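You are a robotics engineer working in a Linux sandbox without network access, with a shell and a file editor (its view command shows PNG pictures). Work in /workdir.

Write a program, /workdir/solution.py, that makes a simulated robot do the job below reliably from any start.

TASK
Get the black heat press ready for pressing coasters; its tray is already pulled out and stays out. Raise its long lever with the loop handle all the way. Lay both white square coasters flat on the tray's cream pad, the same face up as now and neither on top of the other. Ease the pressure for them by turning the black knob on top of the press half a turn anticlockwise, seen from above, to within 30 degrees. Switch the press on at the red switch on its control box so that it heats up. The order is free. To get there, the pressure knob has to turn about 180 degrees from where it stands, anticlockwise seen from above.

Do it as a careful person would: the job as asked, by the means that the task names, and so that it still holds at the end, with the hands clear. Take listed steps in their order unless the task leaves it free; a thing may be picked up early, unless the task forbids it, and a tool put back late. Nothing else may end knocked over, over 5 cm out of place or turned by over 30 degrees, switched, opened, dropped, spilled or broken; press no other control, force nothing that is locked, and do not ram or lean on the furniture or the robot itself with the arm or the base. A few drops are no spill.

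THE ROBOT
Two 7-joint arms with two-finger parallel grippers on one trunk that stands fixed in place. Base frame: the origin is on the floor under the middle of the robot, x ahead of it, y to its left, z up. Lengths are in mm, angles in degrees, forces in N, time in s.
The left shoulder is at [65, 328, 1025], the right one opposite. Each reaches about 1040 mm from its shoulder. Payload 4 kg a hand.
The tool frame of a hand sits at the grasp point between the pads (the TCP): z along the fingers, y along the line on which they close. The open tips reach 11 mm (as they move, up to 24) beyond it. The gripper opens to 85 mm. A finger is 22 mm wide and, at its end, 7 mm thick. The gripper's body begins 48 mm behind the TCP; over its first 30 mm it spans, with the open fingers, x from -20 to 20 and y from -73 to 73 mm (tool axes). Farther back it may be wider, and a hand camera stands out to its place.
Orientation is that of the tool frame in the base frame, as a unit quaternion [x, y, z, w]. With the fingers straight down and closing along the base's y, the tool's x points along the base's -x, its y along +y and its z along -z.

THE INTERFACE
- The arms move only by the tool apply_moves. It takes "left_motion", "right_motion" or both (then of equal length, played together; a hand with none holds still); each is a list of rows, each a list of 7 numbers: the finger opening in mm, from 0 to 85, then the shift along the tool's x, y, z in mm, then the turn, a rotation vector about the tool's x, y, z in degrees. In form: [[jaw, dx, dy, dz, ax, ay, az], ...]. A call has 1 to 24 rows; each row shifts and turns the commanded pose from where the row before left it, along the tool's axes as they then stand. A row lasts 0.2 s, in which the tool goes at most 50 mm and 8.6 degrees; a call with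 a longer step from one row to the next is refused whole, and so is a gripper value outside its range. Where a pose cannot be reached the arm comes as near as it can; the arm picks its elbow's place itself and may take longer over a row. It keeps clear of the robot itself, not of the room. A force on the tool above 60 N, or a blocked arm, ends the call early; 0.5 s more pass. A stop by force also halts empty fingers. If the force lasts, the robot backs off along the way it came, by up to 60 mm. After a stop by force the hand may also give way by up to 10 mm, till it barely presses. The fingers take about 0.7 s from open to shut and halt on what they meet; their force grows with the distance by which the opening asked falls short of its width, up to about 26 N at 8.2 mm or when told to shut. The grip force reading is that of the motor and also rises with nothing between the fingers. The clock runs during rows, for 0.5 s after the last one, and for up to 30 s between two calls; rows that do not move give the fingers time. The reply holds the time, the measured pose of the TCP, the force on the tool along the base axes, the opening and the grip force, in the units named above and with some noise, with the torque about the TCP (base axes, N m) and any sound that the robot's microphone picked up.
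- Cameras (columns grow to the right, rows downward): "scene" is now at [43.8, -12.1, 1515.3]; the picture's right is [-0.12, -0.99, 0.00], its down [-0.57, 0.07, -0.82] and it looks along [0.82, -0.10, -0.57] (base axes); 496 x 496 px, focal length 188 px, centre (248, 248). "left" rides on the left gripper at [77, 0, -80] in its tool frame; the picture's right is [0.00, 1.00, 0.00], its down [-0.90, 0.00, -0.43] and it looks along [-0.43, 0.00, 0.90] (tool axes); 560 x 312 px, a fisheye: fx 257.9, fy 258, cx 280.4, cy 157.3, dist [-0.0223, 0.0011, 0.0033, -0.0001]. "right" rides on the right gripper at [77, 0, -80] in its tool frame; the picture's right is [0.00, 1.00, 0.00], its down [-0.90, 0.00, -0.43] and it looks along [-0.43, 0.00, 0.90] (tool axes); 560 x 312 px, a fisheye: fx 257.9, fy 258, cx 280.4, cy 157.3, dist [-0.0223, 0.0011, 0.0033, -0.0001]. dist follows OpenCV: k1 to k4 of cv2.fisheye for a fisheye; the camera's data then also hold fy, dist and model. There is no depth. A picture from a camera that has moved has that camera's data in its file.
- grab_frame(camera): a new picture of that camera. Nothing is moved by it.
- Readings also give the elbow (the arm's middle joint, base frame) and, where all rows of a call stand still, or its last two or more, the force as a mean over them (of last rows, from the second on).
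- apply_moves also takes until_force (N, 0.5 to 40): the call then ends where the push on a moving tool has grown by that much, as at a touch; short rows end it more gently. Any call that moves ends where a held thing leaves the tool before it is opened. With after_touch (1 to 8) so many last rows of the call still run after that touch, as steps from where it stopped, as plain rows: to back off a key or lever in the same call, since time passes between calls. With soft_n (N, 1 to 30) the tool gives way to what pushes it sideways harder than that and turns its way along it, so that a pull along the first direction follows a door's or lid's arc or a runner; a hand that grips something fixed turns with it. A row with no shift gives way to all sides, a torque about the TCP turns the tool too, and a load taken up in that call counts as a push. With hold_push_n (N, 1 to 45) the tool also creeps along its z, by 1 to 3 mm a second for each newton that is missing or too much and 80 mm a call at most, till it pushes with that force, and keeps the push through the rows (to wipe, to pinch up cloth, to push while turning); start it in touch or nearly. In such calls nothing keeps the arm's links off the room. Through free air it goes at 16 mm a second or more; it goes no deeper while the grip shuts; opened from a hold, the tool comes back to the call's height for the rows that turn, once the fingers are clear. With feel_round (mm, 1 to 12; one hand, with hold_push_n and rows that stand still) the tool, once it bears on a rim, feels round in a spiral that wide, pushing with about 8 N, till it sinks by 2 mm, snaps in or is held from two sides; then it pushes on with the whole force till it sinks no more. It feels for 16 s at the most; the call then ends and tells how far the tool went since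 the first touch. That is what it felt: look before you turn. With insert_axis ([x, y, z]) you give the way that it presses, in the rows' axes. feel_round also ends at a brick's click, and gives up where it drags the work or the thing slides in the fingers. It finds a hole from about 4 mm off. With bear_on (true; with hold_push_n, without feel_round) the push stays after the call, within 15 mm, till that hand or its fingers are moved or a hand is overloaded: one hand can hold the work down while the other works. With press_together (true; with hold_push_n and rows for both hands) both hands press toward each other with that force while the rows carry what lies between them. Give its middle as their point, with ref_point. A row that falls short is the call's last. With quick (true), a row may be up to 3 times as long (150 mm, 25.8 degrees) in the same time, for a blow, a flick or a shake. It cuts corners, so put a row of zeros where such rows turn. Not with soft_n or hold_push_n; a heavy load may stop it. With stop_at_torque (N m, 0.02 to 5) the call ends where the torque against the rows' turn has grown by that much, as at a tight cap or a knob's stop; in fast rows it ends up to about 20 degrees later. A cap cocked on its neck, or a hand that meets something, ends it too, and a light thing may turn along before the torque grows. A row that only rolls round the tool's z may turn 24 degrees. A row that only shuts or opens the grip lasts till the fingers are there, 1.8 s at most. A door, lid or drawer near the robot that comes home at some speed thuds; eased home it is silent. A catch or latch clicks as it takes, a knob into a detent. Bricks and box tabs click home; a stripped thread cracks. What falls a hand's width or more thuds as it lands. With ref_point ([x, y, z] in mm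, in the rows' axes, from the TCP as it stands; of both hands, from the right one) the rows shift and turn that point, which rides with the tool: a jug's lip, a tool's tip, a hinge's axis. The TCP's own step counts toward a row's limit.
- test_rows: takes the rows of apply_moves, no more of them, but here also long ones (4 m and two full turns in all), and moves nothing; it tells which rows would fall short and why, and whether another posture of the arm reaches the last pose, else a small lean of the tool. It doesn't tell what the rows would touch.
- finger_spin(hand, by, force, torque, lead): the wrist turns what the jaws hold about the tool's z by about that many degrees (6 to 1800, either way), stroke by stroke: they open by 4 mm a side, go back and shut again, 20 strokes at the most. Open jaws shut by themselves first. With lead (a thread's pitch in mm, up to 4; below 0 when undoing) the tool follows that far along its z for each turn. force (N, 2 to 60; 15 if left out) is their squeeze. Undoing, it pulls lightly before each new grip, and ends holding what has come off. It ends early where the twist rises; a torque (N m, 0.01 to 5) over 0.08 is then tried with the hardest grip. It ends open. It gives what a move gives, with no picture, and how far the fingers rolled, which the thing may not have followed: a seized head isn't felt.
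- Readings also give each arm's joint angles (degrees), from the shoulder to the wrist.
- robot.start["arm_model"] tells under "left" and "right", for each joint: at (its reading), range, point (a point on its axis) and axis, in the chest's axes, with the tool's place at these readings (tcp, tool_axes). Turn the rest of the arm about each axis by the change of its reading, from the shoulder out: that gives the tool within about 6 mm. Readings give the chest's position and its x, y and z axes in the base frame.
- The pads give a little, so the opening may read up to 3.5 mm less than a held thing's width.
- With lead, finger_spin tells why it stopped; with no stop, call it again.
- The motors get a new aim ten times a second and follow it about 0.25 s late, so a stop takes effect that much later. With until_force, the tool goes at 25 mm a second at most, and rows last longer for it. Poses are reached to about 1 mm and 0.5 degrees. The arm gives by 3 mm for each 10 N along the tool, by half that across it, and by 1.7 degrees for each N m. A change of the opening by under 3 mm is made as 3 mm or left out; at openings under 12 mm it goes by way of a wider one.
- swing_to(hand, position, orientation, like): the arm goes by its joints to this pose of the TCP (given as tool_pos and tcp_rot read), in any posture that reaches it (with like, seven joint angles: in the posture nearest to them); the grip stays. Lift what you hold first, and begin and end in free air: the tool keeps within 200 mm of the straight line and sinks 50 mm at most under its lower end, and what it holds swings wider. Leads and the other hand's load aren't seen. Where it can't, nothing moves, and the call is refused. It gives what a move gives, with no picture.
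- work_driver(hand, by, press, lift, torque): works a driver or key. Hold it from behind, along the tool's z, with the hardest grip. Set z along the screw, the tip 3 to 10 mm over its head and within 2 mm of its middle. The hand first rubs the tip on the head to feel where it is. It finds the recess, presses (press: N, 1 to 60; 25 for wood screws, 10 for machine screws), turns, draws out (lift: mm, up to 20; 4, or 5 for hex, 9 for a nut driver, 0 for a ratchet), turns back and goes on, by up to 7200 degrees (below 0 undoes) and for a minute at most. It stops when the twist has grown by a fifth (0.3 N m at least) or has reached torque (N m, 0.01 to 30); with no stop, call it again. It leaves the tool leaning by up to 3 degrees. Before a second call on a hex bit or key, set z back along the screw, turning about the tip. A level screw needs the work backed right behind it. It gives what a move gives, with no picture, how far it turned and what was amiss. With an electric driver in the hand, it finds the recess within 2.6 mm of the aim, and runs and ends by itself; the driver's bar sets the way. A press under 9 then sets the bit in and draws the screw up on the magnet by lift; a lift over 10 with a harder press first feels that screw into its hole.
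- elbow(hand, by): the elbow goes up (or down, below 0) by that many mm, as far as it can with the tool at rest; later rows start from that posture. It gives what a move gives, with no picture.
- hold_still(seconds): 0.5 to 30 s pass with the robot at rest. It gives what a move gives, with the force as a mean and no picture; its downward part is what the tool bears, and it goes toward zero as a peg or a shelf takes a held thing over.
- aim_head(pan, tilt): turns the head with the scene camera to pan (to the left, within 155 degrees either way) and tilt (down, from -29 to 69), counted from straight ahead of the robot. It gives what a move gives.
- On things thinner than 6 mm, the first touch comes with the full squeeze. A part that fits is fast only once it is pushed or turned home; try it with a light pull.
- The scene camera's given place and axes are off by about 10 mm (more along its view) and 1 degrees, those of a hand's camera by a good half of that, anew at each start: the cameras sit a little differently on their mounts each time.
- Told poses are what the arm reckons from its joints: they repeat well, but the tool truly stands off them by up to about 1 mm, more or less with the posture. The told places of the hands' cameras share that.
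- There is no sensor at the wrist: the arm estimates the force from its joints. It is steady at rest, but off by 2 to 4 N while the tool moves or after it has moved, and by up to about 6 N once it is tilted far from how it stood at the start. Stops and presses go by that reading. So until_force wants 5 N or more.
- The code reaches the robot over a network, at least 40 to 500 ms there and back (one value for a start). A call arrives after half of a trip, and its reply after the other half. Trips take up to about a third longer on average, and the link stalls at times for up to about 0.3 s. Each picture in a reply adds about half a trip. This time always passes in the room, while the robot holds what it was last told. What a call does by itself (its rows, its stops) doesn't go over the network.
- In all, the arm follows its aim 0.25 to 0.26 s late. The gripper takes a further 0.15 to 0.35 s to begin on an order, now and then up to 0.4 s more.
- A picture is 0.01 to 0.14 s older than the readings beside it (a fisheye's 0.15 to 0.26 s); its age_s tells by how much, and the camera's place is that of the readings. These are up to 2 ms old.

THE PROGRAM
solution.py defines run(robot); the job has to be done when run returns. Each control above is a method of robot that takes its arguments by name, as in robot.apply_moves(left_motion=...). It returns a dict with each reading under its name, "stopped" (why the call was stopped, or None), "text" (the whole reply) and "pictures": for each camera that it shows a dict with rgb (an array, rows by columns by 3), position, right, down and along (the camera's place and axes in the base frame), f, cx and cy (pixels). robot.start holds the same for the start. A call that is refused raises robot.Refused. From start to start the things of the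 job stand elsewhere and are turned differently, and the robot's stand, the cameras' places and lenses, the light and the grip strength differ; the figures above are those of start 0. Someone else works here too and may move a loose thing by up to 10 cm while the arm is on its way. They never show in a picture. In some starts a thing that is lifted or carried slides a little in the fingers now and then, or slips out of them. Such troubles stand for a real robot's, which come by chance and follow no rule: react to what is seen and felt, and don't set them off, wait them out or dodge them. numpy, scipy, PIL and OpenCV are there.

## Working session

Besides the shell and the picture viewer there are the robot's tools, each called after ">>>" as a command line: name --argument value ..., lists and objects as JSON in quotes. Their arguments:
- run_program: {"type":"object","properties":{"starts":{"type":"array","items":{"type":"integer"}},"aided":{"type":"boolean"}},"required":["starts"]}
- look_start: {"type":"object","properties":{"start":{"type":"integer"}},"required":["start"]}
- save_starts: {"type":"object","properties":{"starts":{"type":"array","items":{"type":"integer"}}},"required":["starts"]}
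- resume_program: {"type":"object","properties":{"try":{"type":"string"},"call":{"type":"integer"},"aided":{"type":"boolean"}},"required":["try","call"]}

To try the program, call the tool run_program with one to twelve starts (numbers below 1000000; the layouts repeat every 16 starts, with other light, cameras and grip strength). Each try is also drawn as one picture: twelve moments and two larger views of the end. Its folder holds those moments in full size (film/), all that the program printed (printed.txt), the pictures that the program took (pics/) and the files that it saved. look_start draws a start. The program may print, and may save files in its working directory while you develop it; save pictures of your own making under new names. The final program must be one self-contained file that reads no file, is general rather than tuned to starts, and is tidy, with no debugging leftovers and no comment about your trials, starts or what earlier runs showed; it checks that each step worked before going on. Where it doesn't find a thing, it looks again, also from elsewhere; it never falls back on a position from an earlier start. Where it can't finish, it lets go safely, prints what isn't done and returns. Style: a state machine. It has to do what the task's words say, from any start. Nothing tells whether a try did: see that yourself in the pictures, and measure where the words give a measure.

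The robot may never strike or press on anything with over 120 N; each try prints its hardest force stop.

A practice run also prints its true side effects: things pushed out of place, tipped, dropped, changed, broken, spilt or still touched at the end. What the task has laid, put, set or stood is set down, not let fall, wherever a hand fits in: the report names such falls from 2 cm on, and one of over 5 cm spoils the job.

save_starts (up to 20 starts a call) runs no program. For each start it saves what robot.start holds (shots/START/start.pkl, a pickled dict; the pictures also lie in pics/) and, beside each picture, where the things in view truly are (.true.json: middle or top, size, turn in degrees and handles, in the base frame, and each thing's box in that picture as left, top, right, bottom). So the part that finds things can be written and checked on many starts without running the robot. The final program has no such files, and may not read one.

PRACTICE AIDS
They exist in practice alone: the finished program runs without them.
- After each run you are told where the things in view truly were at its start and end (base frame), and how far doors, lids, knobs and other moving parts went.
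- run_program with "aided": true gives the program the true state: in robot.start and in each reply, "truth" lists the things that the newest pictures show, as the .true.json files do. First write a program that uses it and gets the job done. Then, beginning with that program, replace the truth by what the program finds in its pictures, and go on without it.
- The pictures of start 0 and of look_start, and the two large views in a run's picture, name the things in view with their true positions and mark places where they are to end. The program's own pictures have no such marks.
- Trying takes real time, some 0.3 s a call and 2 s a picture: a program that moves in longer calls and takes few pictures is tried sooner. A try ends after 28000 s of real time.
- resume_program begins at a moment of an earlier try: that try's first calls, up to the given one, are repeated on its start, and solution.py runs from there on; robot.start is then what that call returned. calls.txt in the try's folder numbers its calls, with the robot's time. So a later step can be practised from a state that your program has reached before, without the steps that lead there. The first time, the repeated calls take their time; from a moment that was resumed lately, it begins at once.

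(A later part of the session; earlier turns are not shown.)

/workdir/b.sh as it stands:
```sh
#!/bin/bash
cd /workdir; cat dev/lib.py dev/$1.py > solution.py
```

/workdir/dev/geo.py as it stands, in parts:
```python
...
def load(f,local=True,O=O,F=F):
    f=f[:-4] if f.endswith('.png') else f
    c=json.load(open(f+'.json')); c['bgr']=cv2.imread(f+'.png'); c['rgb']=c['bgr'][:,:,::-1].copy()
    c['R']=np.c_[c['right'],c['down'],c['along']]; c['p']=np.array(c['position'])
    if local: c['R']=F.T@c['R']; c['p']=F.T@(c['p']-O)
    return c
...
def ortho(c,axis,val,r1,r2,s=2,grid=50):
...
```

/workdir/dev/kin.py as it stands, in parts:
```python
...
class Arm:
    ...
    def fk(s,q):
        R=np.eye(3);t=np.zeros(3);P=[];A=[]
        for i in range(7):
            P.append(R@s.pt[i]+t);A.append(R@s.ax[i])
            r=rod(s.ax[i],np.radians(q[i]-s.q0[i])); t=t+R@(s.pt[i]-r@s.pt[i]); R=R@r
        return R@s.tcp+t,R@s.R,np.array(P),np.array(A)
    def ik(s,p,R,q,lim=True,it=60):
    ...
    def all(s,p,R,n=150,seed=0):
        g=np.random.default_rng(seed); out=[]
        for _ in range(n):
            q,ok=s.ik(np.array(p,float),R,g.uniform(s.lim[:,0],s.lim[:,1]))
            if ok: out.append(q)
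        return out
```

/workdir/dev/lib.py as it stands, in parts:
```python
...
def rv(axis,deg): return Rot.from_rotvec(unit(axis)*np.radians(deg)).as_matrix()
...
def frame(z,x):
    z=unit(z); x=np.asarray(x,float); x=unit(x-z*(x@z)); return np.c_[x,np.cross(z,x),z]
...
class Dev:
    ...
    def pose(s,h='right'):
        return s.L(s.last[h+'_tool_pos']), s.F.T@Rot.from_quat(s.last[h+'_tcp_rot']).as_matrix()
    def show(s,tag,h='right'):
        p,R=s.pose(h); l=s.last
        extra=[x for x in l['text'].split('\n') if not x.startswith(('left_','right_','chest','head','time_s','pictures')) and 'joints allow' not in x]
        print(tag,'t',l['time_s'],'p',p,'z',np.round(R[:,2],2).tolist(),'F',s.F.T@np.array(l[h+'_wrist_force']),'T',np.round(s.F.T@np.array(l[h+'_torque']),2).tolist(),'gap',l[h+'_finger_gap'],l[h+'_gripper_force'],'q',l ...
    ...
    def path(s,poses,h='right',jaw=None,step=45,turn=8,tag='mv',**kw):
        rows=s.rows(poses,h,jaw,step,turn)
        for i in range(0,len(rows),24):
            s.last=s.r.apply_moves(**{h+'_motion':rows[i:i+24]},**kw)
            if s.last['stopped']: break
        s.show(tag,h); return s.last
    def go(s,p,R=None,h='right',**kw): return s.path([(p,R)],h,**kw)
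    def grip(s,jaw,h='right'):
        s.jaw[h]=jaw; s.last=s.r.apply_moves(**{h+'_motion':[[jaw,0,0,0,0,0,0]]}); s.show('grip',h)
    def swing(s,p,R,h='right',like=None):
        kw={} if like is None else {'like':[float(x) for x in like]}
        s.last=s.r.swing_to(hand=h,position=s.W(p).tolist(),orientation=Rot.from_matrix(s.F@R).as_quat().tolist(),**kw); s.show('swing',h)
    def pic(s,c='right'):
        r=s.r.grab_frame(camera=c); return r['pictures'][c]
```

View /workdir/dev/a.png

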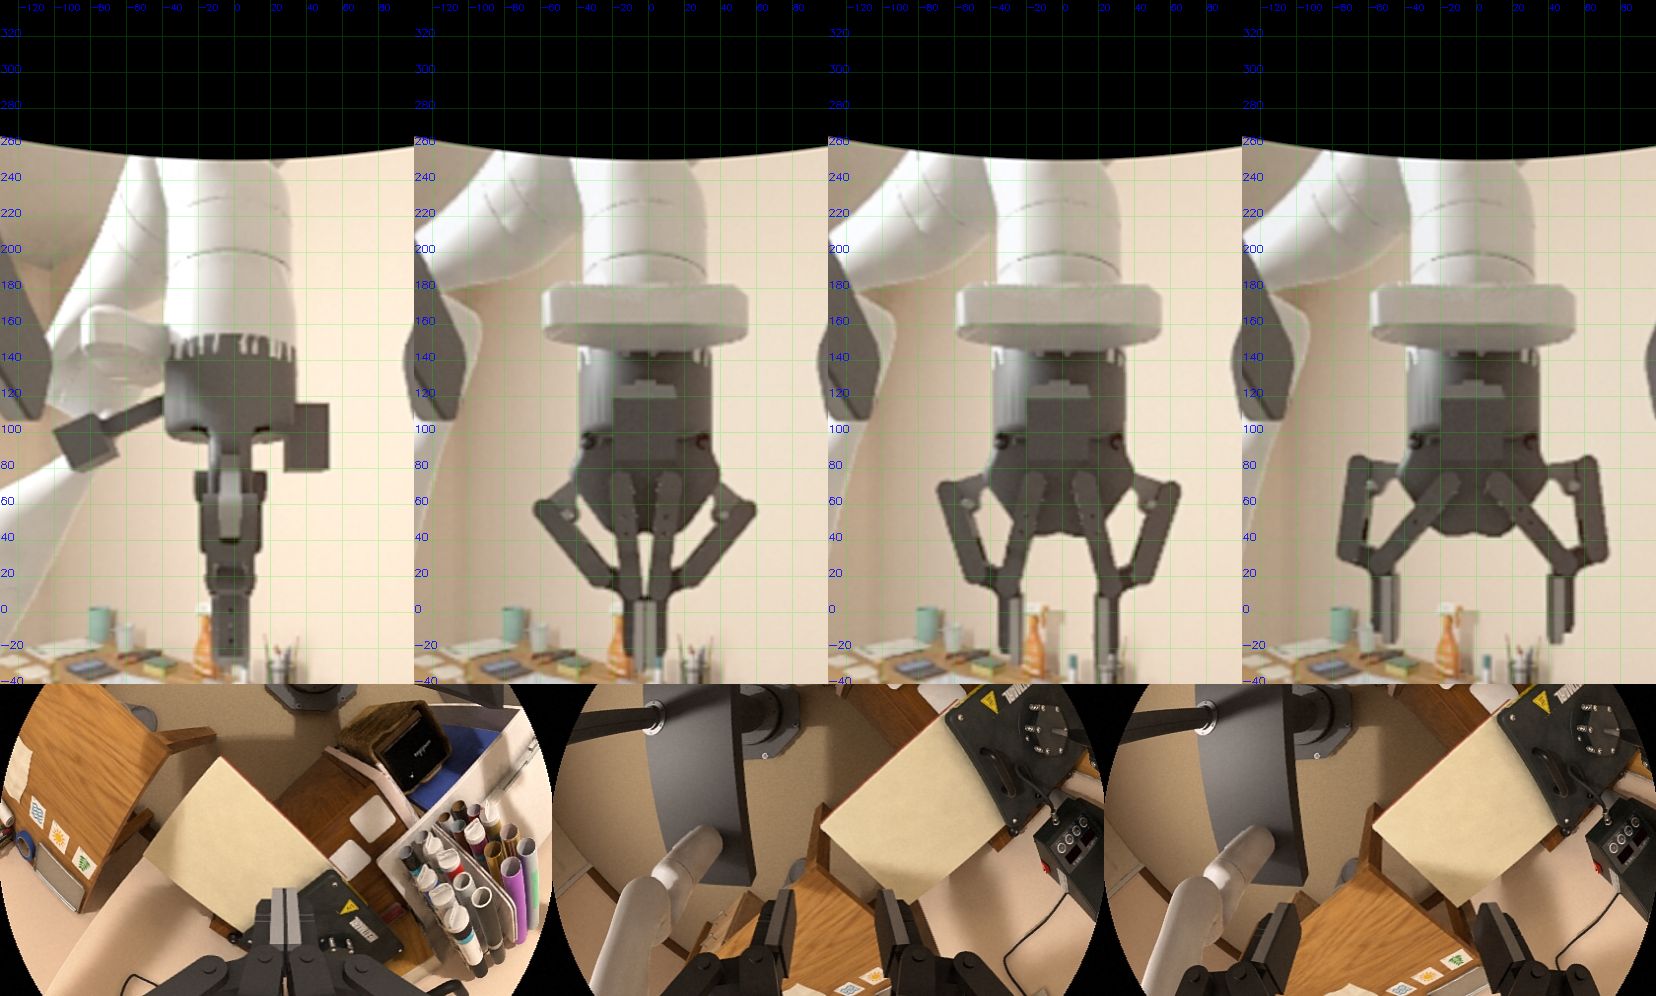

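```bash
cd /workdir/dev; cat > col.py <<'E'
from kin import *
BOX={'cab':((155,600),(-270,338),(0,720)),'pink':((150,600),(345,378),(0,712)),'tray':((-135,250),(-152,152),(765,812)),
'platen':((185,565),(-152,152),(812,885)),'phandle':((215,250),(-50,50),(850,935)),'table':((312,900),(225,1500),(743,758)),'rolls':((265,650),(262,520),(770,1052)),
'desk':((-1300,-225),(-600,55),(700,750)),'wall':((-165,900),(-900,-322),(0,2500)),'wall2':((-1500,-165),(-900,-520),(0,2500)),'plug':((-10,30),(-330,-285),(1120,1185)),
'cord':((-10,250),(-330,-285),(975,1010)),'box':((195,322),(-245,-128),(918,1000)),'box2':((195,322),(-245,-195),(1000,1113)),'arm':((345,405),(-250,20),(850,1120)),'back':((640,900),(-400,1500),(0,2500))}
LEVER_DOWN={'lev':((305,445),(0,300),(1100,1140))}
LEVER_UP={'lev':((305,445),(5,75),(1270,1400)),'shaft':((360,390),(-10,50),(1100,1280))}
def boxd(P,b):
    b=np.array(b,float); d=np.maximum(b[:,0]-P,P-b[:,1]); return np.linalg.norm(np.maximum(d,0),axis=-1)+np.minimum(d.max(-1),0)
def hand(g):
    S=[]
    k=g/85
    for sg in(-1,1):
        S+=[(0,sg*(30+43*k-12),-20-12*k,13),(0,sg*(50+6*k),-57-22*k,14),(0,sg*(40+24*k),-40-15*k,13)]
    S+=[(0,0,-70,25),(0,0,-110,39),(0,0,-140,39),(0,0,-175,39),(0,0,-210,39),(0,0,-260,42),(83,0,-92,22),(55,0,-108,12),(-42,0,-97,20),(66,30,-160,18),(66,-30,-160,18),(66,0,-160,18)]
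    return np.array(S,float)
def spheres(A,q,g=40):
    p,R,P,_=A.fk(q); H=hand(g); C=[p+H[:,:3]@R.T]; r=[H[:,3]]; n=['hand']*len(H)
    for a,b,rad,nm in((1,3,50,'upper'),(3,5,47,'fore')):
        t=np.linspace(0,1,8)[:,None]; C.append(P[a]*(1-t)+P[b]*t); r.append(np.full(8,rad)); n+=[nm]*8
    return np.vstack(C),np.concatenate(r),n
def clear(A,q,g=40,extra={},O=O,skip=()):
    C,r,n=spheres(A,q,g); out={}
    for k,b in {**BOX,**extra}.items():
        if k in skip: continue
        d=boxd(C,b)-r; i=d.argmin(); out[k+':'+n[i]]=d[i]
    B=O+C@F.T; m=np.array([x!='upper' for x in n])
    d=(boxd(B,((-90,163),(-490,490),(720,740)))-r); out['plate']=d.min()
    for y in(330,-330):
        d=np.where(m,boxd(B,((60,60),(y,y),(740,1030)))-r-50,999); out['base%d'%y]=d.min()
    out['mast']=(boxd(B,((-50,0),(-15,15),(740,1500)))-r).min(); out['head']=(boxd(B,((-50,70),(-60,60),(1470,1570)))-r).min()
    return out
def margin(A,q): return np.minimum(q-A.lim[:,0],A.lim[:,1]-q)
def dirv(yaw,pitch):
    y,p=np.radians([yaw,pitch]); return np.array([np.cos(y)*np.cos(p),np.sin(y)*np.cos(p),-np.sin(p)])
def tool(yaw,pitch,roll):
    "roll 0: camera below/behind, +90: camera on +v (left), 180: on top"
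    return rv((0,0,1),yaw)@rv((0,1,0),pitch)@rv((1,0,0),roll)@frame((1,0,0),(0,0,-1))
def arc(A,p,R,q,step=4):
    "self-motion manifold through q"
    out=[q]
    for sg in(1,-1):
        x=q.copy(); prev=None
        for _ in range(120):
            a,B,P,Ax=A.fk(x); J=np.r_[np.cross(Ax,a-P).T/300,Ax.T]; n=np.linalg.svd(J)[2][-1]
            if prev is None: n=n*sg*np.sign(n[np.abs(n).argmax()])
            elif n@prev<0: n=-n
            prev=n; x,ok=A.ik(p,R,x+n*step*2,lim=False)
            if not ok or margin(A,x).min()<0: break
            out.append(x) if sg>0 else out.insert(0,x)
    return out
def best(A,p,R,g=40,extra={},O=O,skip=(),n=30,top=3):
    p=np.array(p,float); res=[]; seen=[]
    for q in A.all(p,R,n):
        if any(np.abs(q-s).max()<12 for s in seen): continue
        ar=arc(A,p,R,q); seen+=ar
        sc=[]
        for x in ar:
            c=clear(A,x,g,extra,O,skip); arm={k:v for k,v in c.items() if not k.endswith('hand')}
            sc.append((min(min(arm.values())/2.5,margin(A,x).min()),x,c))
        res.append(max(sc,key=lambda t:t[0]))
    res.sort(key=lambda t:-t[0])
    for s,x,c in res[:top]:
        print('    %.0f'%s,np.round(x).astype(int).tolist(),'el',A.fk(x)[2][3].round(),{k:round(v) for k,v in sorted(c.items(),key=lambda t:t[1])[:4]})
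    return res
O2=np.array([514,-243.,0])
E
cat > t.py <<'E'
from col import *
for o in (O,O2):
  A=Arm('right',o)
  for yaw in(0,-20):
    for pitch in(15,30,45):
        print('pinch',yaw,pitch); best(A,(135,260,722+80*np.sin(np.radians(pitch))),tool(yaw,pitch,90),O=o,top=4)
E
time python3 t.py
```

```text
pinch 0 15
    12 [-97, -111, -123, 133, -21, -101, 11] el [-88. 562. 867.] {'mast': 36, 'cab:hand': 42, 'tray:hand': 46, 'plate': 57}
    12 [6, 91, -26, 133, 26, -100, 134] el [ -59.   40. 1021.] {'tray:fore': 34, 'cab:hand': 42, 'plate': 73, 'pink:hand': 85}
    12 [5, 92, -28, 133, -154, 99, -44] el [ -65.   33. 1016.] {'tray:fore': 32, 'cab:hand': 42, 'plate': 73, 'pink:hand': 85}
    10 [78, 102, 46, 135, 161, 107, -154] el [-38. 528. 930.] {'cab:hand': 42, 'tray:hand': 46, 'plate': 73, 'mast': 80}
pinch 0 30
    8 [-94, -116, -94, 137, 7, -102, -12] el [-109.  562.  834.] {'mast': 23, 'plate': 44, 'tray:hand': 46, 'cab:hand': 52}
    8 [-17, 115, -78, 137, -7, -83, -164] el [-213.  -37.  854.] {'tray:fore': 35, 'cab:hand': 52, 'desk:upper': 55, 'pink:hand': 93}
    8 [-10, 94, -60, 137, -3, -79, 166] el [-150.  -42. 1003.] {'tray:hand': 46, 'cab:hand': 52, 'pink:hand': 93, 'platen:hand': 107}
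    8 [-102, -94, -113, 137, -167, 98, -160] el [-43. 552. 992.] {'tray:hand': 46, 'cab:hand': 52, 'mast': 61, 'pink:hand': 93}
pinch 0 45
    13 [-97, -98, -86, 132, 41, -99, -3] el [-63. 571. 958.] {'mast': 41, 'tray:hand': 55, 'cab:hand': 69, 'platen:hand': 103}
    13 [-11, 99, -88, 132, 142, 84, 13] el [-159.  -44.  966.] {'tray:hand': 55, 'cab:hand': 69, 'platen:hand': 103, 'pink:hand': 106}
    13 [-11, 104, -92, 132, -38, -88, -162] el [-161.  -37.  931.] {'tray:hand': 55, 'cab:hand': 69, 'platen:hand': 103, 'pink:hand': 106}
    13 [-102, -75, -108, 132, -137, 78, -159] el [ -52.  546. 1124.] {'tray:hand': 55, 'mast': 61, 'cab:hand': 69, 'platen:hand': 103}
pinch -20 15
    14 [-100, -87, -150, 131, -34, -82, 43] el [ -53.  567. 1043.] {'cab:hand': 40, 'plate': 40, 'mast': 48, 'pink:hand': 67}
    13 [59, 82, 2, 132, 147, 102, -110] el [  20.  406. 1086.] {'cab:hand': 40, 'plate': 40, 'pink:hand': 67, 'tray:hand': 81}
    13 [60, 82, 3, 132, -33, -101, 69] el [  18.  414. 1086.] {'cab:hand': 40, 'plate': 40, 'pink:hand': 67, 'tray:hand': 81}
    4 [-140, -84, 167, 132, 160, 113, -90] el [  34.  289. 1070.] {'cab:hand': 40, 'plate': 40, 'pink:hand': 67, 'tray:hand': 81}
pinch -20 30
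    10 [11, 90, -58, 135, -19, -107, 141] el [ -37.   70. 1031.] {'cab:hand': 50, 'tray:hand': 77, 'pink:hand': 81, 'platen:hand': 108}
    10 [13, 88, -56, 135, 160, 106, -42] el [ -32.   77. 1044.] {'cab:hand': 50, 'tray:hand': 77, 'pink:hand': 81, 'platen:hand': 108}
    10 [-97, -74, -137, 135, -8, -63, 37] el [ -76.  572. 1138.] {'mast': 36, 'cab:hand': 50, 'tray:hand': 77, 'pink:hand': 81}
    8 [-143, -66, 165, 137, 157, 85, -85] el [  -2.  275. 1199.] {'cab:hand': 50, 'tray:hand': 77, 'pink:hand': 81, 'platen:hand': 108}
pinch -20 45
    15 [3, 92, -82, 130, 139, 100, -17] el [ -75.   21. 1018.] {'cab:hand': 67, 'tray:hand': 78, 'pink:hand': 94, 'platen:hand': 100}
    15 [4, 86, -77, 130, -43, -94, 157] el [ -72.   27. 1061.] {'cab:hand': 67, 'tray:hand': 78, 'pink:hand': 94, 'platen:hand': 100}
    14 [-98, -60, -128, 131, 24, -42, 25] el [-103.  544. 1230.] {'mast': 38, 'cab:hand': 67, 'tray:hand': 78, 'pink:hand': 94}
    14 [-99, -59, -130, 131, -158, 41, -152] el [-101.  536. 1237.] {'mast': 44, 'cab:hand': 67, 'tray:hand': 78, 'pink:hand': 94}
pinch 0 15
    11 [-97, -99, -136, 134, -20, -100, 28] el [-70. 529. 955.] {'mast': 34, 'cab:hand': 42, 'tray:hand': 46, 'plate': 51}
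    10 [14, 94, -31, 134, -160, 107, -44] el [-26.  38. 998.] {'tray:fore': 29, 'cab:hand': 42, 'plate': 51, 'pink:hand': 85}
    10 [13, 95, -32, 134, 21, -106, 139] el [-32.  29. 990.] {'tray:fore': 25, 'cab:hand': 42, 'plate': 50, 'pink:hand': 85}
    9 [76, 92, 30, 136, 161, 106, -135] el [ -20.  469. 1009.] {'cab:hand': 42, 'tray:hand': 46, 'plate': 50, 'pink:hand': 85}
pinch 0 30
    7 [0, 96, -61, 138, -5, -90, 163] el [-92. -43. 989.] {'tray:hand': 46, 'cab:hand': 52, 'pink:hand': 93, 'platen:hand': 107}
    7 [-95, -87, -121, 138, 10, -88, 25] el [ -74.  543. 1042.] {'mast': 24, 'tray:hand': 46, 'cab:hand': 52, 'pink:hand': 93}
    5 [-92, -90, -117, 138, -170, 89, -161] el [ -86.  555. 1016.] {'mast': 12, 'tray:hand': 46, 'cab:hand': 52, 'pink:hand': 93}
    3 [92, 92, 63, 141, -172, 89, -164] el [ -92.  560. 1002.] {'mast': 8, 'tray:hand': 46, 'cab:hand': 52, 'pink:hand': 93}
pinch 0 45
    12 [-2, 95, -85, 133, 142, 88, 2] el [-103.  -54.  991.] {'tray:hand': 55, 'cab:hand': 69, 'platen:hand': 103, 'pink:hand': 106}
    12 [2, 76, -67, 133, -36, -71, 161] el [ -90.  -24. 1131.] {'tray:hand': 55, 'cab:hand': 69, 'platen:hand': 103, 'pink:hand': 106}
    12 [-96, -68, -116, 133, 39, -66, 25] el [ -90.  517. 1179.] {'mast': 32, 'tray:hand': 55, 'cab:hand': 69, 'platen:hand': 103}
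    12 [-98, -66, -119, 133, -142, 64, -152] el [ -89.  505. 1194.] {'mast': 40, 'tray:hand': 55, 'cab:hand': 69, 'platen:hand': 103}
pinch -20 15
    14 [86, 82, 19, 130, -45, -80, 53] el [ -65.  527. 1078.] {'plate': 36, 'mast': 39, 'cab:hand': 40, 'pink:hand': 67}
    14 [64, 81, -5, 129, 140, 101, -105] el [  10.  387. 1094.] {'plate': 36, 'cab:hand': 40, 'pink:hand': 67, 'tray:hand': 81}
    13 [-100, -82, -162, 129, -41, -83, 55] el [ -55.  513. 1083.] {'plate': 36, 'cab:hand': 40, 'mast': 49, 'pink:hand': 67}
    8 [-129, -83, 167, 130, 148, 109, -95] el [  29.  320. 1081.] {'plate': 36, 'cab:hand': 40, 'pink:hand': 67, 'tray:hand': 81}
pinch -20 30
    12 [29, 79, -46, 133, 148, 102, -61] el [  11.  140. 1111.] {'cab:hand': 50, 'tray:hand': 77, 'pink:hand': 81, 'plate': 105}
    12 [28, 80, -48, 133, -31, -104, 122] el [  10.  129. 1099.] {'cab:hand': 50, 'tray:hand': 77, 'pink:hand': 81, 'plate': 105}
    12 [-96, -67, -149, 133, -21, -59, 51] el [ -92.  517. 1183.] {'mast': 31, 'cab:hand': 50, 'tray:hand': 77, 'pink:hand': 81}
    10 [-136, -66, 160, 135, 148, 86, -84] el [   1.  269. 1196.] {'cab:hand': 50, 'tray:hand': 77, 'pink:hand': 81, 'plate': 105}
pinch -20 45
    16 [13, 84, -75, 129, 134, 97, -30] el [ -32.   32. 1073.] {'cab:hand': 67, 'tray:hand': 78, 'pink:hand': 94, 'platen:hand': 100}
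    16 [13, 86, -77, 129, -45, -99, 152] el [ -32.   29. 1059.] {'cab:hand': 67, 'tray:hand': 78, 'pink:hand': 94, 'platen:hand': 100}
    16 [-99, -53, -143, 129, 1, -33, 48] el [-122.  470. 1277.] {'mast': 45, 'cab:hand': 67, 'tray:hand': 78, 'pink:hand': 94}
    14 [-140, -50, 160, 131, 140, 52, -72] el [ -65.  247. 1299.] {'cab:hand': 67, 'tray:hand': 78, 'pink:hand': 94, 'platen:hand': 100}
real	0m4.606s
user	0m4.769s
sys	0m0.036s
```

```bash
cd /workdir/dev; sed -i 's/44\.7/44.6/' geo.py lib.py; cat >> col.py <<'E'
def fam(A,p,R,g=40,extra={},O=O,skip=(),seed=(0,60,-75,100,100,70,0),show=1,wrist=1):
    p=np.array(p,float); gen=np.random.default_rng(0); res=[]; seen=[]
    for i in range(14):
        q0=np.array(seed,float)+(i>0)*gen.normal(0,1,7)*[25,15,40,20,60,20,80]
        q,ok=A.ik(p,R,np.clip(q0,A.lim[:,0],A.lim[:,1]))
        if not ok or any(np.abs(q-s).max()<12 for s in seen): continue
        ar=arc(A,p,R,q); seen+=ar
        for x in ar:
            if x[1]<5 or x[5]*wrist<0: continue
            c=clear(A,x,g,extra,O,skip); arm={k:v for k,v in c.items() if not k.endswith('hand')}
            res.append((min(min(arm.values())/2.5,margin(A,x).min(),30)-np.abs(x-seed)[:3].sum()*.03,x,c))
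    res.sort(key=lambda t:-t[0])
    if not res: print('    none'); return None
    for s,x,c in res[:show]:
        print('    %.0f'%margin(A,x).min(),np.round(x).astype(int).tolist(),'el',A.fk(x)[2][3].round(),{k:round(v) for k,v in sorted(c.items(),key=lambda t:t[1])[:4]})
    return res[0][1]
E
cat > t.py <<'E'
from col import *
for o in (O,O2):
  A=Arm('right',o)
  def T(tag,p,R,**k): print(tag,p,end=''); fam(A,p,R,O=o,**k)
  for a in(0,40,75):
    p=np.array([375,0,1100])+rv((1,0,0),a)@np.array([-55,237,22])
    T('lever%d'%a,p,rv((1,0,0),a)@tool(0,0,90))
    T('lever-%d'%a,p,rv((1,0,0),a)@tool(0,0,-90))
  for yaw in(-75,-60,-35,-15,0):
    for pitch in(0,20): T('knob %d %d'%(yaw,pitch),(375,-218,1148),tool(yaw,pitch,180),g=85,extra=LEVER_UP)
  T('switch',(170,-214,945),tool(-15,0,90),g=0)
  T('switch',(170,-214,945),tool(-15,10,180),g=0)
  for pitch in(90,70,55):
    for roll in (0,90):
      T('drag %d %d'%(pitch,roll),(265,200,748),tool(0,pitch,roll),g=30)
      T('drag %d %d'%(pitch,roll),(170,280,748),tool(0,pitch,roll),g=30)
  for pitch in(30,50):
    for v in(70,-70): T('place %d'%pitch,(-50,v,860),tool(0,pitch,90),g=30)
    for v in(100,0): T('place y-45 %d'%pitch,(0,v,860),tool(-45,pitch,90),g=30)
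E
time python3 t.py
```

```text
lever0 [ 320.  237. 1122.]    10 [-4, 95, -112, 112, 165, 65, 25] el [-120.  -20.  996.] {'rolls:hand': 18, 'tray:upper': 134, 'platen:hand': 189, 'arm:hand': 193}
lever-0 [ 320.  237. 1122.]    10 [-4, 95, -113, 112, 165, 65, -154] el [-119.  -19.  993.] {'rolls:hand': 18, 'tray:upper': 131, 'arm:hand': 156, 'phandle:hand': 188}
lever40 [ 320.   167.4 1269.2]    30 [-20, 58, -96, 97, 145, 35, -37] el [-244.  -16. 1256.] {'rolls:hand': 173, 'arm:hand': 188, 'plate': 235, 'wall:upper': 266}
lever-40 [ 320.   167.4 1269.2]    30 [-20, 57, -96, 97, 145, 35, 142] el [-245.  -16. 1256.] {'arm:hand': 151, 'rolls:hand': 173, 'plate': 235, 'phandle:hand': 264}
lever75 [ 320.    40.1 1334.6]    32 [-27, 44, -77, 78, 143, 1, -86] el [-304.   30. 1332.] {'arm:hand': 193, 'plate': 235, 'box2:hand': 268, 'mast': 275}
lever-75 [ 320.    40.1 1334.6]    45 [-27, 43, -75, 78, -130, 1, 6] el [-304.   37. 1338.] {'arm:hand': 156, 'box2:hand': 234, 'plate': 235, 'box:hand': 272}
knob -75 0 (375, -218, 1148)    14 [20, 79, -73, 16, 158, 66, -84] el [ -14.  127. 1111.] {'arm:hand': -25, 'shaft:hand': 1, 'box2:hand': 22, 'lev:hand': 65}
knob -75 20 (375, -218, 1148)    none
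knob -60 0 (375, -218, 1148)    31 [5, 67, -54, 48, 144, 59, -100] el [ -91.   55. 1192.] {'arm:hand': -1, 'box2:hand': 22, 'shaft:hand': 49, 'lev:hand': 71}
knob -60 20 (375, -218, 1148)    27 [9, 69, -76, 29, 126, 61, -63] el [ -75.   70. 1184.] {'arm:hand': 11, 'lev:hand': 21, 'box2:hand': 33, 'shaft:hand': 53}
knob -35 0 (375, -218, 1148)    13 [-15, 71, -75, 63, 162, 35, -97] el [-192.  -41. 1165.] {'box2:hand': 13, 'arm:hand': 14, 'wall:hand': 59, 'box:hand': 86}
knob -35 20 (375, -218, 1148)    45 [-9, 65, -74, 47, 104, 37, -46] el [-171.   -5. 1211.] {'arm:hand': 26, 'box2:hand': 27, 'wall:hand': 58, 'shaft:hand': 106}
knob -15 0 (375, -218, 1148)    31 [-22, 75, -80, 54, 144, 2, -72] el [-230.  -68. 1139.] {'box2:hand': -18, 'arm:hand': 15, 'wall:hand': 40, 'box:hand': 86}
knob -15 20 (375, -218, 1148)    35 [-14, 67, -73, 37, 48, 30, 16] el [-192.  -26. 1198.] {'box2:hand': 9, 'arm:hand': 26, 'wall:hand': 40, 'shaft:hand': 121}
knob 0 0 (375, -218, 1148)    31 [-18, 77, -75, 33, -15, 31, 85] el [-206.  -61. 1127.] {'box2:hand': -27, 'arm:hand': 15, 'wall:hand': 27, 'plug:fore': 29}
knob 0 20 (375, -218, 1148)    none
switch (170, -214, 945)    18 [-51, 108, -97, 91, 155, 10, 44] el [-437.  -92.  899.] {'box:hand': 31, 'cord:hand': 43, 'box2:hand': 45, 'platen:hand': 64}
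switch (170, -214, 945)    30 [-51, 94, -88, 91, 145, 13, -52] el [-438. -110. 1001.] {'box:hand': 26, 'cord:hand': 28, 'box2:hand': 52, 'wall:hand': 60}
drag 90 0 (265, 200, 748)    30 [55, 73, 57, 55, -56, 75, -145] el [  15.  370. 1142.] {'platen:hand': -15, 'rolls:hand': -4, 'tray:hand': 1, 'table:hand': 36}
drag 90 0 (170, 280, 748)    38 [10, 78, -75, 81, 75, 77, 137] el [ -52.   67. 1122.] {'rolls:hand': 33, 'cab:hand': 39, 'pink:hand': 55, 'tray:hand': 62}
drag 90 90 (265, 200, 748)    35 [15, 81, -73, 52, 73, 82, 70] el [ -28.   93. 1093.] {'rolls:hand': -22, 'platen:hand': -14, 'tray:hand': 17, 'table:hand': 19}
drag 90 90 (170, 280, 748)    41 [10, 77, -73, 81, 74, 76, 47] el [ -53.   69. 1128.] {'rolls:hand': 29, 'cab:hand': 39, 'platen:hand': 67, 'tray:hand': 72}
drag 70 0 (265, 200, 748)    36 [2, 81, -76, 82, 92, 62, 139] el [ -89.   17. 1100.] {'tray:hand': -17, 'platen:hand': -11, 'rolls:hand': 8, 'cab:hand': 38}
drag 70 0 (170, 280, 748)    40 [2, 77, -76, 105, 100, 64, 114] el [ -92.   20. 1123.] {'cab:hand': 38, 'pink:hand': 54, 'tray:hand': 62, 'rolls:hand': 69}
drag 70 90 (265, 200, 748)    48 [2, 78, -72, 82, 89, 59, 49] el [ -88.   22. 1116.] {'platen:hand': -14, 'tray:hand': 8, 'rolls:hand': 9, 'cab:hand': 26}
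drag 70 90 (170, 280, 748)    40 [3, 74, -72, 105, 98, 59, 24] el [ -92.   29. 1147.] {'cab:hand': 33, 'rolls:hand': 52, 'pink:hand': 70, 'tray:hand': 70}
drag 55 0 (265, 200, 748)    47 [-2, 73, -61, 98, 113, 40, 112] el [-114.   10. 1151.] {'tray:hand': -18, 'platen:hand': -3, 'rolls:hand': 16, 'cab:hand': 35}
drag 55 0 (170, 280, 748)    26 [-2, 80, -72, 119, 127, 62, 94] el [-107.   -0. 1104.] {'cab:hand': 35, 'pink:hand': 51, 'tray:hand': 62, 'platen:hand': 79}
drag 55 90 (265, 200, 748)    47 [0, 70, -57, 98, 112, 36, 19] el [-110.   24. 1171.] {'platen:hand': -14, 'tray:hand': -3, 'cab:hand': 16, 'rolls:hand': 31}
drag 55 90 (170, 280, 748)    26 [-2, 82, -75, 119, 127, 65, 6] el [-109.   -5. 1087.] {'cab:hand': 26, 'pink:hand': 65, 'tray:hand': 67, 'rolls:hand': 68}
place 30 (-50, 70, 860)    2 [-75, 80, -74, 143, 151, 25, 26] el [-596.  -49. 1101.] {'tray:hand': 16, 'desk:hand': 121, 'base-330': 149, 'plate': 209}
place 30 (-50, -70, 860)    27 [-78, 80, -75, 118, 61, 13, 119] el [-617.  -35. 1107.] {'tray:hand': 16, 'desk:hand': 120, 'wall:hand': 190, 'cord:hand': 203}
place y-45 30 (0, 100, 860)    none
place y-45 30 (0, 0, 860)    none
place 50 (-50, 70, 860)    9 [-64, 58, -77, 136, 107, 24, 44] el [-504.  -26. 1254.] {'tray:hand': 32, 'desk:hand': 144, 'base-330': 184, 'platen:hand': 213}
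place 50 (-50, -70, 860)    32 [-67, 61, -71, 113, 53, 24, 110] el [-528.  -28. 1236.] {'tray:hand': 32, 'desk:hand': 143, 'cord:hand': 185, 'wall:hand': 190}
place y-45 50 (0, 100, 860)    5 [-19, 58, -79, 140, 112, 80, -37] el [-237.  -15. 1252.] {'tray:hand': 32, 'platen:hand': 159, 'base-330': 164, 'phandle:hand': 199}
place y-45 50 (0, 0, 860)    13 [-36, 57, -75, 132, 118, 64, -20] el [-340.  -40. 1259.] {'tray:hand': 32, 'platen:hand': 152, 'phandle:hand': 182, 'desk:hand': 196}
lever0 [ 320.  237. 1122.]    8 [-3, 77, -94, 113, 167, 66, -1] el [-115.  -51. 1123.] {'rolls:hand': 18, 'platen:hand': 189, 'arm:hand': 193, 'plug:upper': 206}
lever-0 [ 320.  237. 1122.]    7 [-3, 69, -86, 113, 168, 64, 167] el [-128.  -39. 1179.] {'rolls:hand': 18, 'arm:hand': 156, 'phandle:hand': 188, 'platen:hand': 189}
lever40 [ 320.   167.4 1269.2]    31 [-14, 61, -101, 100, 144, 46, -33] el [-205.  -59. 1237.] {'rolls:hand': 173, 'arm:hand': 188, 'wall:upper': 216, 'plate': 235}
lever-40 [ 320.   167.4 1269.2]    30 [-15, 58, -98, 100, 145, 44, 142] el [-215.  -52. 1255.] {'arm:hand': 151, 'rolls:hand': 173, 'wall:upper': 225, 'plate': 235}
lever75 [ 320.    40.1 1334.6]    33 [-26, 42, -80, 83, 142, 8, -86] el [-300.  -10. 1339.] {'arm:hand': 193, 'plate': 235, 'box2:hand': 268, 'mast': 275}
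lever-75 [ 320.    40.1 1334.6]    34 [-26, 43, -81, 83, 141, 9, 96] el [-300.  -11. 1338.] {'arm:hand': 156, 'box2:hand': 234, 'plate': 235, 'box:hand': 272}
knob -75 0 (375, -218, 1148)    25 [20, 75, -59, 27, 146, 74, -90] el [ -19.   83. 1141.] {'arm:hand': -25, 'shaft:hand': 1, 'box2:hand': 22, 'lev:hand': 65}
knob -75 20 (375, -218, 1148)    none
knob -60 0 (375, -218, 1148)    32 [8, 65, -52, 55, 143, 65, -103] el [ -87.   23. 1209.] {'arm:hand': -1, 'box2:hand': 22, 'shaft:hand': 49, 'lev:hand': 71}
knob -60 20 (375, -218, 1148)    36 [9, 66, -74, 38, 127, 67, -70] el [ -80.   24. 1199.] {'arm:hand': 11, 'lev:hand': 21, 'box2:hand': 33, 'shaft:hand': 53}
knob -35 0 (375, -218, 1148)    13 [-12, 63, -62, 70, 162, 40, -112] el [-184.  -58. 1219.] {'box2:hand': 13, 'arm:hand': 14, 'wall:hand': 59, 'box:hand': 86}
knob -35 20 (375, -218, 1148)    54 [-9, 62, -73, 56, 111, 40, -58] el [-177.  -46. 1230.] {'arm:hand': 26, 'box2:hand': 27, 'wall:hand': 58, 'shaft:hand': 106}
knob -15 0 (375, -218, 1148)    31 [-23, 80, -94, 65, 144, 15, -60] el [-235. -129. 1102.] {'box2:hand': -18, 'arm:hand': 15, 'wall:hand': 40, 'box:hand': 86}
knob -15 20 (375, -218, 1148)    48 [-16, 64, -75, 50, 65, 26, -4] el [-211.  -76. 1216.] {'box2:hand': 9, 'arm:hand': 26, 'wall:hand': 40, 'plug:fore': 119}
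knob 0 0 (375, -218, 1148)    47 [-22, 74, -74, 49, -26, 20, 94] el [-232. -115. 1148.] {'box2:hand': -27, 'arm:hand': 15, 'wall:hand': 27, 'plug:fore': 29}
knob 0 20 (375, -218, 1148)    30 [-12, 64, -57, 32, 1, 40, 52] el [-186.  -63. 1213.] {'box2:hand': 9, 'arm:hand': 26, 'wall:hand': 27, 'plug:fore': 63}
switch (170, -214, 945)    14 [-51, 112, -100, 100, 161, 20, 41] el [-434. -131.  870.] {'box:hand': 31, 'cord:hand': 43, 'box2:hand': 45, 'platen:hand': 64}
switch (170, -214, 945)    26 [-51, 100, -95, 100, 148, 25, -49] el [-435. -155.  957.] {'box:hand': 26, 'cord:hand': 28, 'box2:hand': 52, 'wall:hand': 60}
drag 90 0 (265, 200, 748)    31 [63, 78, 73, 57, -71, 83, -144] el [  11.  379. 1103.] {'platen:hand': -15, 'rolls:hand': -4, 'tray:hand': 1, 'table:hand': 36}
drag 90 0 (170, 280, 748)    40 [15, 77, -75, 81, 75, 77, 131] el [ -32.   48. 1122.] {'rolls:hand': 33, 'cab:hand': 39, 'pink:hand': 55, 'tray:hand': 62}
drag 90 90 (265, 200, 748)    35 [18, 81, -73, 54, 73, 82, 65] el [ -16.   65. 1095.] {'rolls:hand': -22, 'platen:hand': -14, 'tray:hand': 17, 'table:hand': 19}
drag 90 90 (170, 280, 748)    41 [16, 77, -73, 81, 74, 76, 42] el [ -33.   50. 1127.] {'rolls:hand': 29, 'cab:hand': 39, 'platen:hand': 67, 'tray:hand': 72}
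drag 70 0 (265, 200, 748)    43 [6, 80, -75, 83, 93, 63, 132] el [ -67.   -8. 1105.] {'tray:hand': -17, 'platen:hand': -11, 'rolls:hand': 8, 'cab:hand': 38}
drag 70 0 (170, 280, 748)    40 [9, 74, -72, 105, 99, 61, 107] el [ -63.   14. 1147.] {'cab:hand': 38, 'pink:hand': 54, 'tray:hand': 62, 'rolls:hand': 69}
drag 70 90 (265, 200, 748)    48 [7, 78, -72, 83, 91, 60, 42] el [ -67.   -3. 1119.] {'platen:hand': -14, 'tray:hand': 8, 'rolls:hand': 9, 'cab:hand': 27}
drag 70 90 (170, 280, 748)    40 [9, 74, -72, 105, 99, 62, 17] el [ -63.   13. 1146.] {'cab:hand': 33, 'rolls:hand': 52, 'pink:hand': 70, 'tray:hand': 70}
drag 55 0 (265, 200, 748)    45 [0, 81, -73, 99, 118, 54, 111] el [ -94.  -39. 1095.] {'tray:hand': -18, 'platen:hand': -3, 'rolls:hand': 16, 'cab:hand': 35}
drag 55 0 (170, 280, 748)    26 [5, 81, -73, 119, 127, 68, 89] el [ -70.  -13. 1097.] {'cab:hand': 35, 'pink:hand': 51, 'tray:hand': 62, 'platen:hand': 79}
drag 55 90 (265, 200, 748)    46 [1, 80, -71, 99, 118, 53, 20] el [ -93.  -37. 1103.] {'platen:hand': -14, 'tray:hand': -3, 'cab:hand': 16, 'rolls:hand': 31}
drag 55 90 (170, 280, 748)    26 [5, 82, -75, 119, 127, 69, -1] el [ -70.  -15. 1089.] {'cab:hand': 26, 'pink:hand': 65, 'tray:hand': 67, 'rolls:hand': 68}
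place 30 (-50, 70, 860)    none
place 30 (-50, -70, 860)    18 [-78, 79, -74, 127, 101, 11, 78] el [-617.  -83. 1112.] {'tray:hand': 16, 'desk:hand': 120, 'wall:hand': 190, 'cord:hand': 203}
place y-45 30 (0, 100, 860)    none
place y-45 30 (0, 0, 860)    none
place 50 (-50, 70, 860)    1 [-58, 54, -76, 144, 125, 27, 18] el [-465.  -70. 1278.] {'tray:hand': 32, 'base-330': 143, 'desk:hand': 144, 'platen:hand': 213}
place 50 (-50, -70, 860)    23 [-68, 61, -74, 122, 72, 22, 88] el [-530.  -76. 1237.] {'tray:hand': 32, 'desk:hand': 143, 'cord:hand': 185, 'wall:hand': 190}
place y-45 50 (0, 100, 860)    4 [-8, 57, -79, 141, 107, 86, -47] el [-178.  -28. 1256.] {'tray:hand': 32, 'base-330': 156, 'platen:hand': 159, 'phandle:hand': 199}
place y-45 50 (0, 0, 860)    8 [-29, 59, -79, 137, 116, 75, -27] el [-294.  -90. 1245.] {'tray:hand': 32, 'platen:hand': 152, 'base-330': 181, 'phandle:hand': 182}
real	0m7.828s
user	0m7.967s
sys	0m0.040s
```

```bash
cd /workdir/dev; cat > t.py <<'E'
from geo import *
L=lambda n:load(f'/workdir/runs/004_start0/pics/{n:03d}_right')
a=ortho(L(18),2,1124,(250,500),(-20,330),2,grid=25)
b=ortho(L(16),0,325,(1000,1250),(-20,330),2,grid=25)
c=ortho(L(21),2,1160,(315,435),(-278,-158),5,grid=20)
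d=ortho(L(23),0,375,(1090,1210),(-298,-138),5,grid=20)
cv2.imwrite('a.png',np.vstack([np.hstack([a,b]),np.hstack([c,d])]))
E
python3 t.py
```

```text
(no output)
```

View /workdir/dev/a.png

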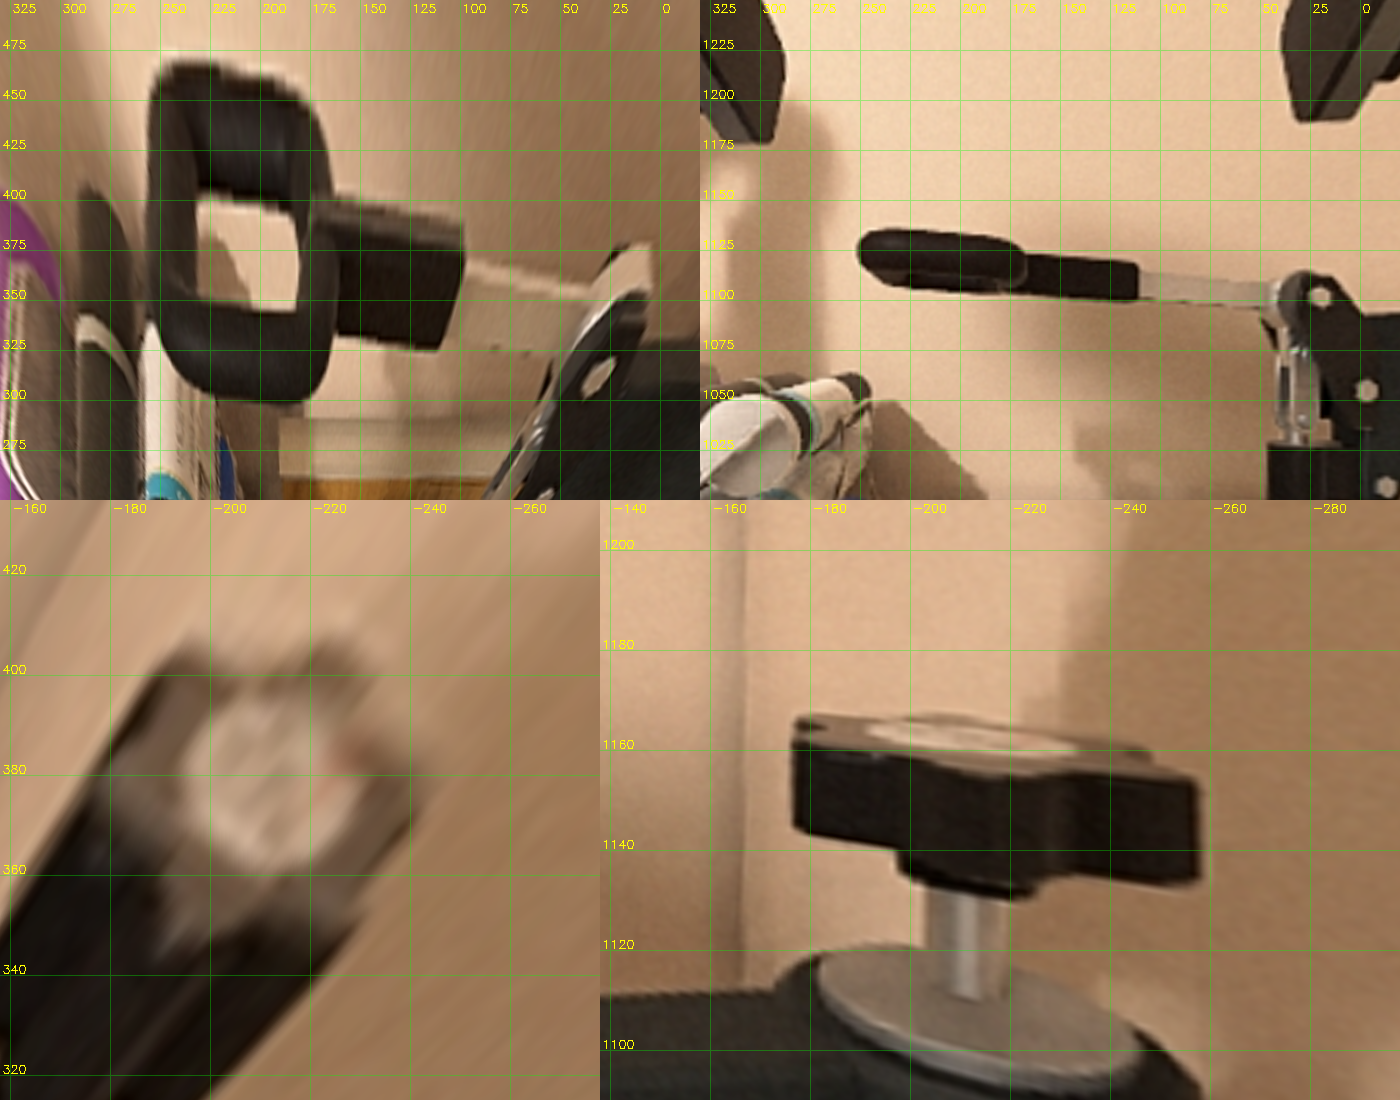

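```bash
cd /workdir; cat >> dev/lib.py <<'E'
def tool(yaw,pitch,roll):
    return rv((0,0,1),yaw)@rv((0,1,0),pitch)@rv((1,0,0),roll)@frame((1,0,0),(0,0,-1))
U=np.array([1.,0,0]);V=np.array([0,1.,0])
E
cat > dev/e3.py <<'E'
def run(robot):
    d=Dev(robot); d.show('start')
    p,R=d.pose()
    d.swing((0,100,1130),tool(-10,75,20),like=[-20,50,-85,100,70,80,110])
    d.swing((230,205,1125),tool(0,0,95),like=[-10,85,-100,125,160,65,15])
    d.pic()
    P=np.array([375,0,1100.]); b=np.array([-53,205,19.]); R0=tool(0,0,95.3)
    d.go(P+b-U*70,R0,jaw=55); d.pic()
    d.go(P+b,R0,step=15); d.pic()
    d.grip(28)
    for a in range(10,71,10):
        d.path([(P+rv(U,x)@b,rv(U,x)@R0) for x in np.arange(a-7.5,a+1,2.5)],tag='lev%d'%a)
    d.pic()
    d.path([(P+rv(U,x)@b,rv(U,x)@R0) for x in np.arange(71,84,1)],tag='end',until_force=15)
    d.last=robot.hold_still(seconds=1); d.show('hold')
    d.pic(); d.grip(55); p,R=d.pose(); d.go(p-U*120); d.pic(); d.pic('scene')
    K=np.array([375,-218,1148.])
    R=tool(-45,15,180)
    d.swing(K-R[:,2]*100+Z*20,R,like=[0,65,-74,60,120,50,-60]); d.grip(85); d.pic()
    d.go(K-R[:,2]*50+Z*20,R); d.pic()
    d.go(K-R[:,2]*5+Z*2,R,step=15); d.pic()
    d.grip(0); d.pic()
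    p,R=d.pose()
    for a in(10,20,30):
        d.path([(K+rv(Z,x)@(p-K),rv(Z,x)@R) for x in(a-5,a)],tag='kn%d'%a)
    d.pic(); d.grip(85); d.pic()
E
./b.sh e3
```

```text
(no output)
```

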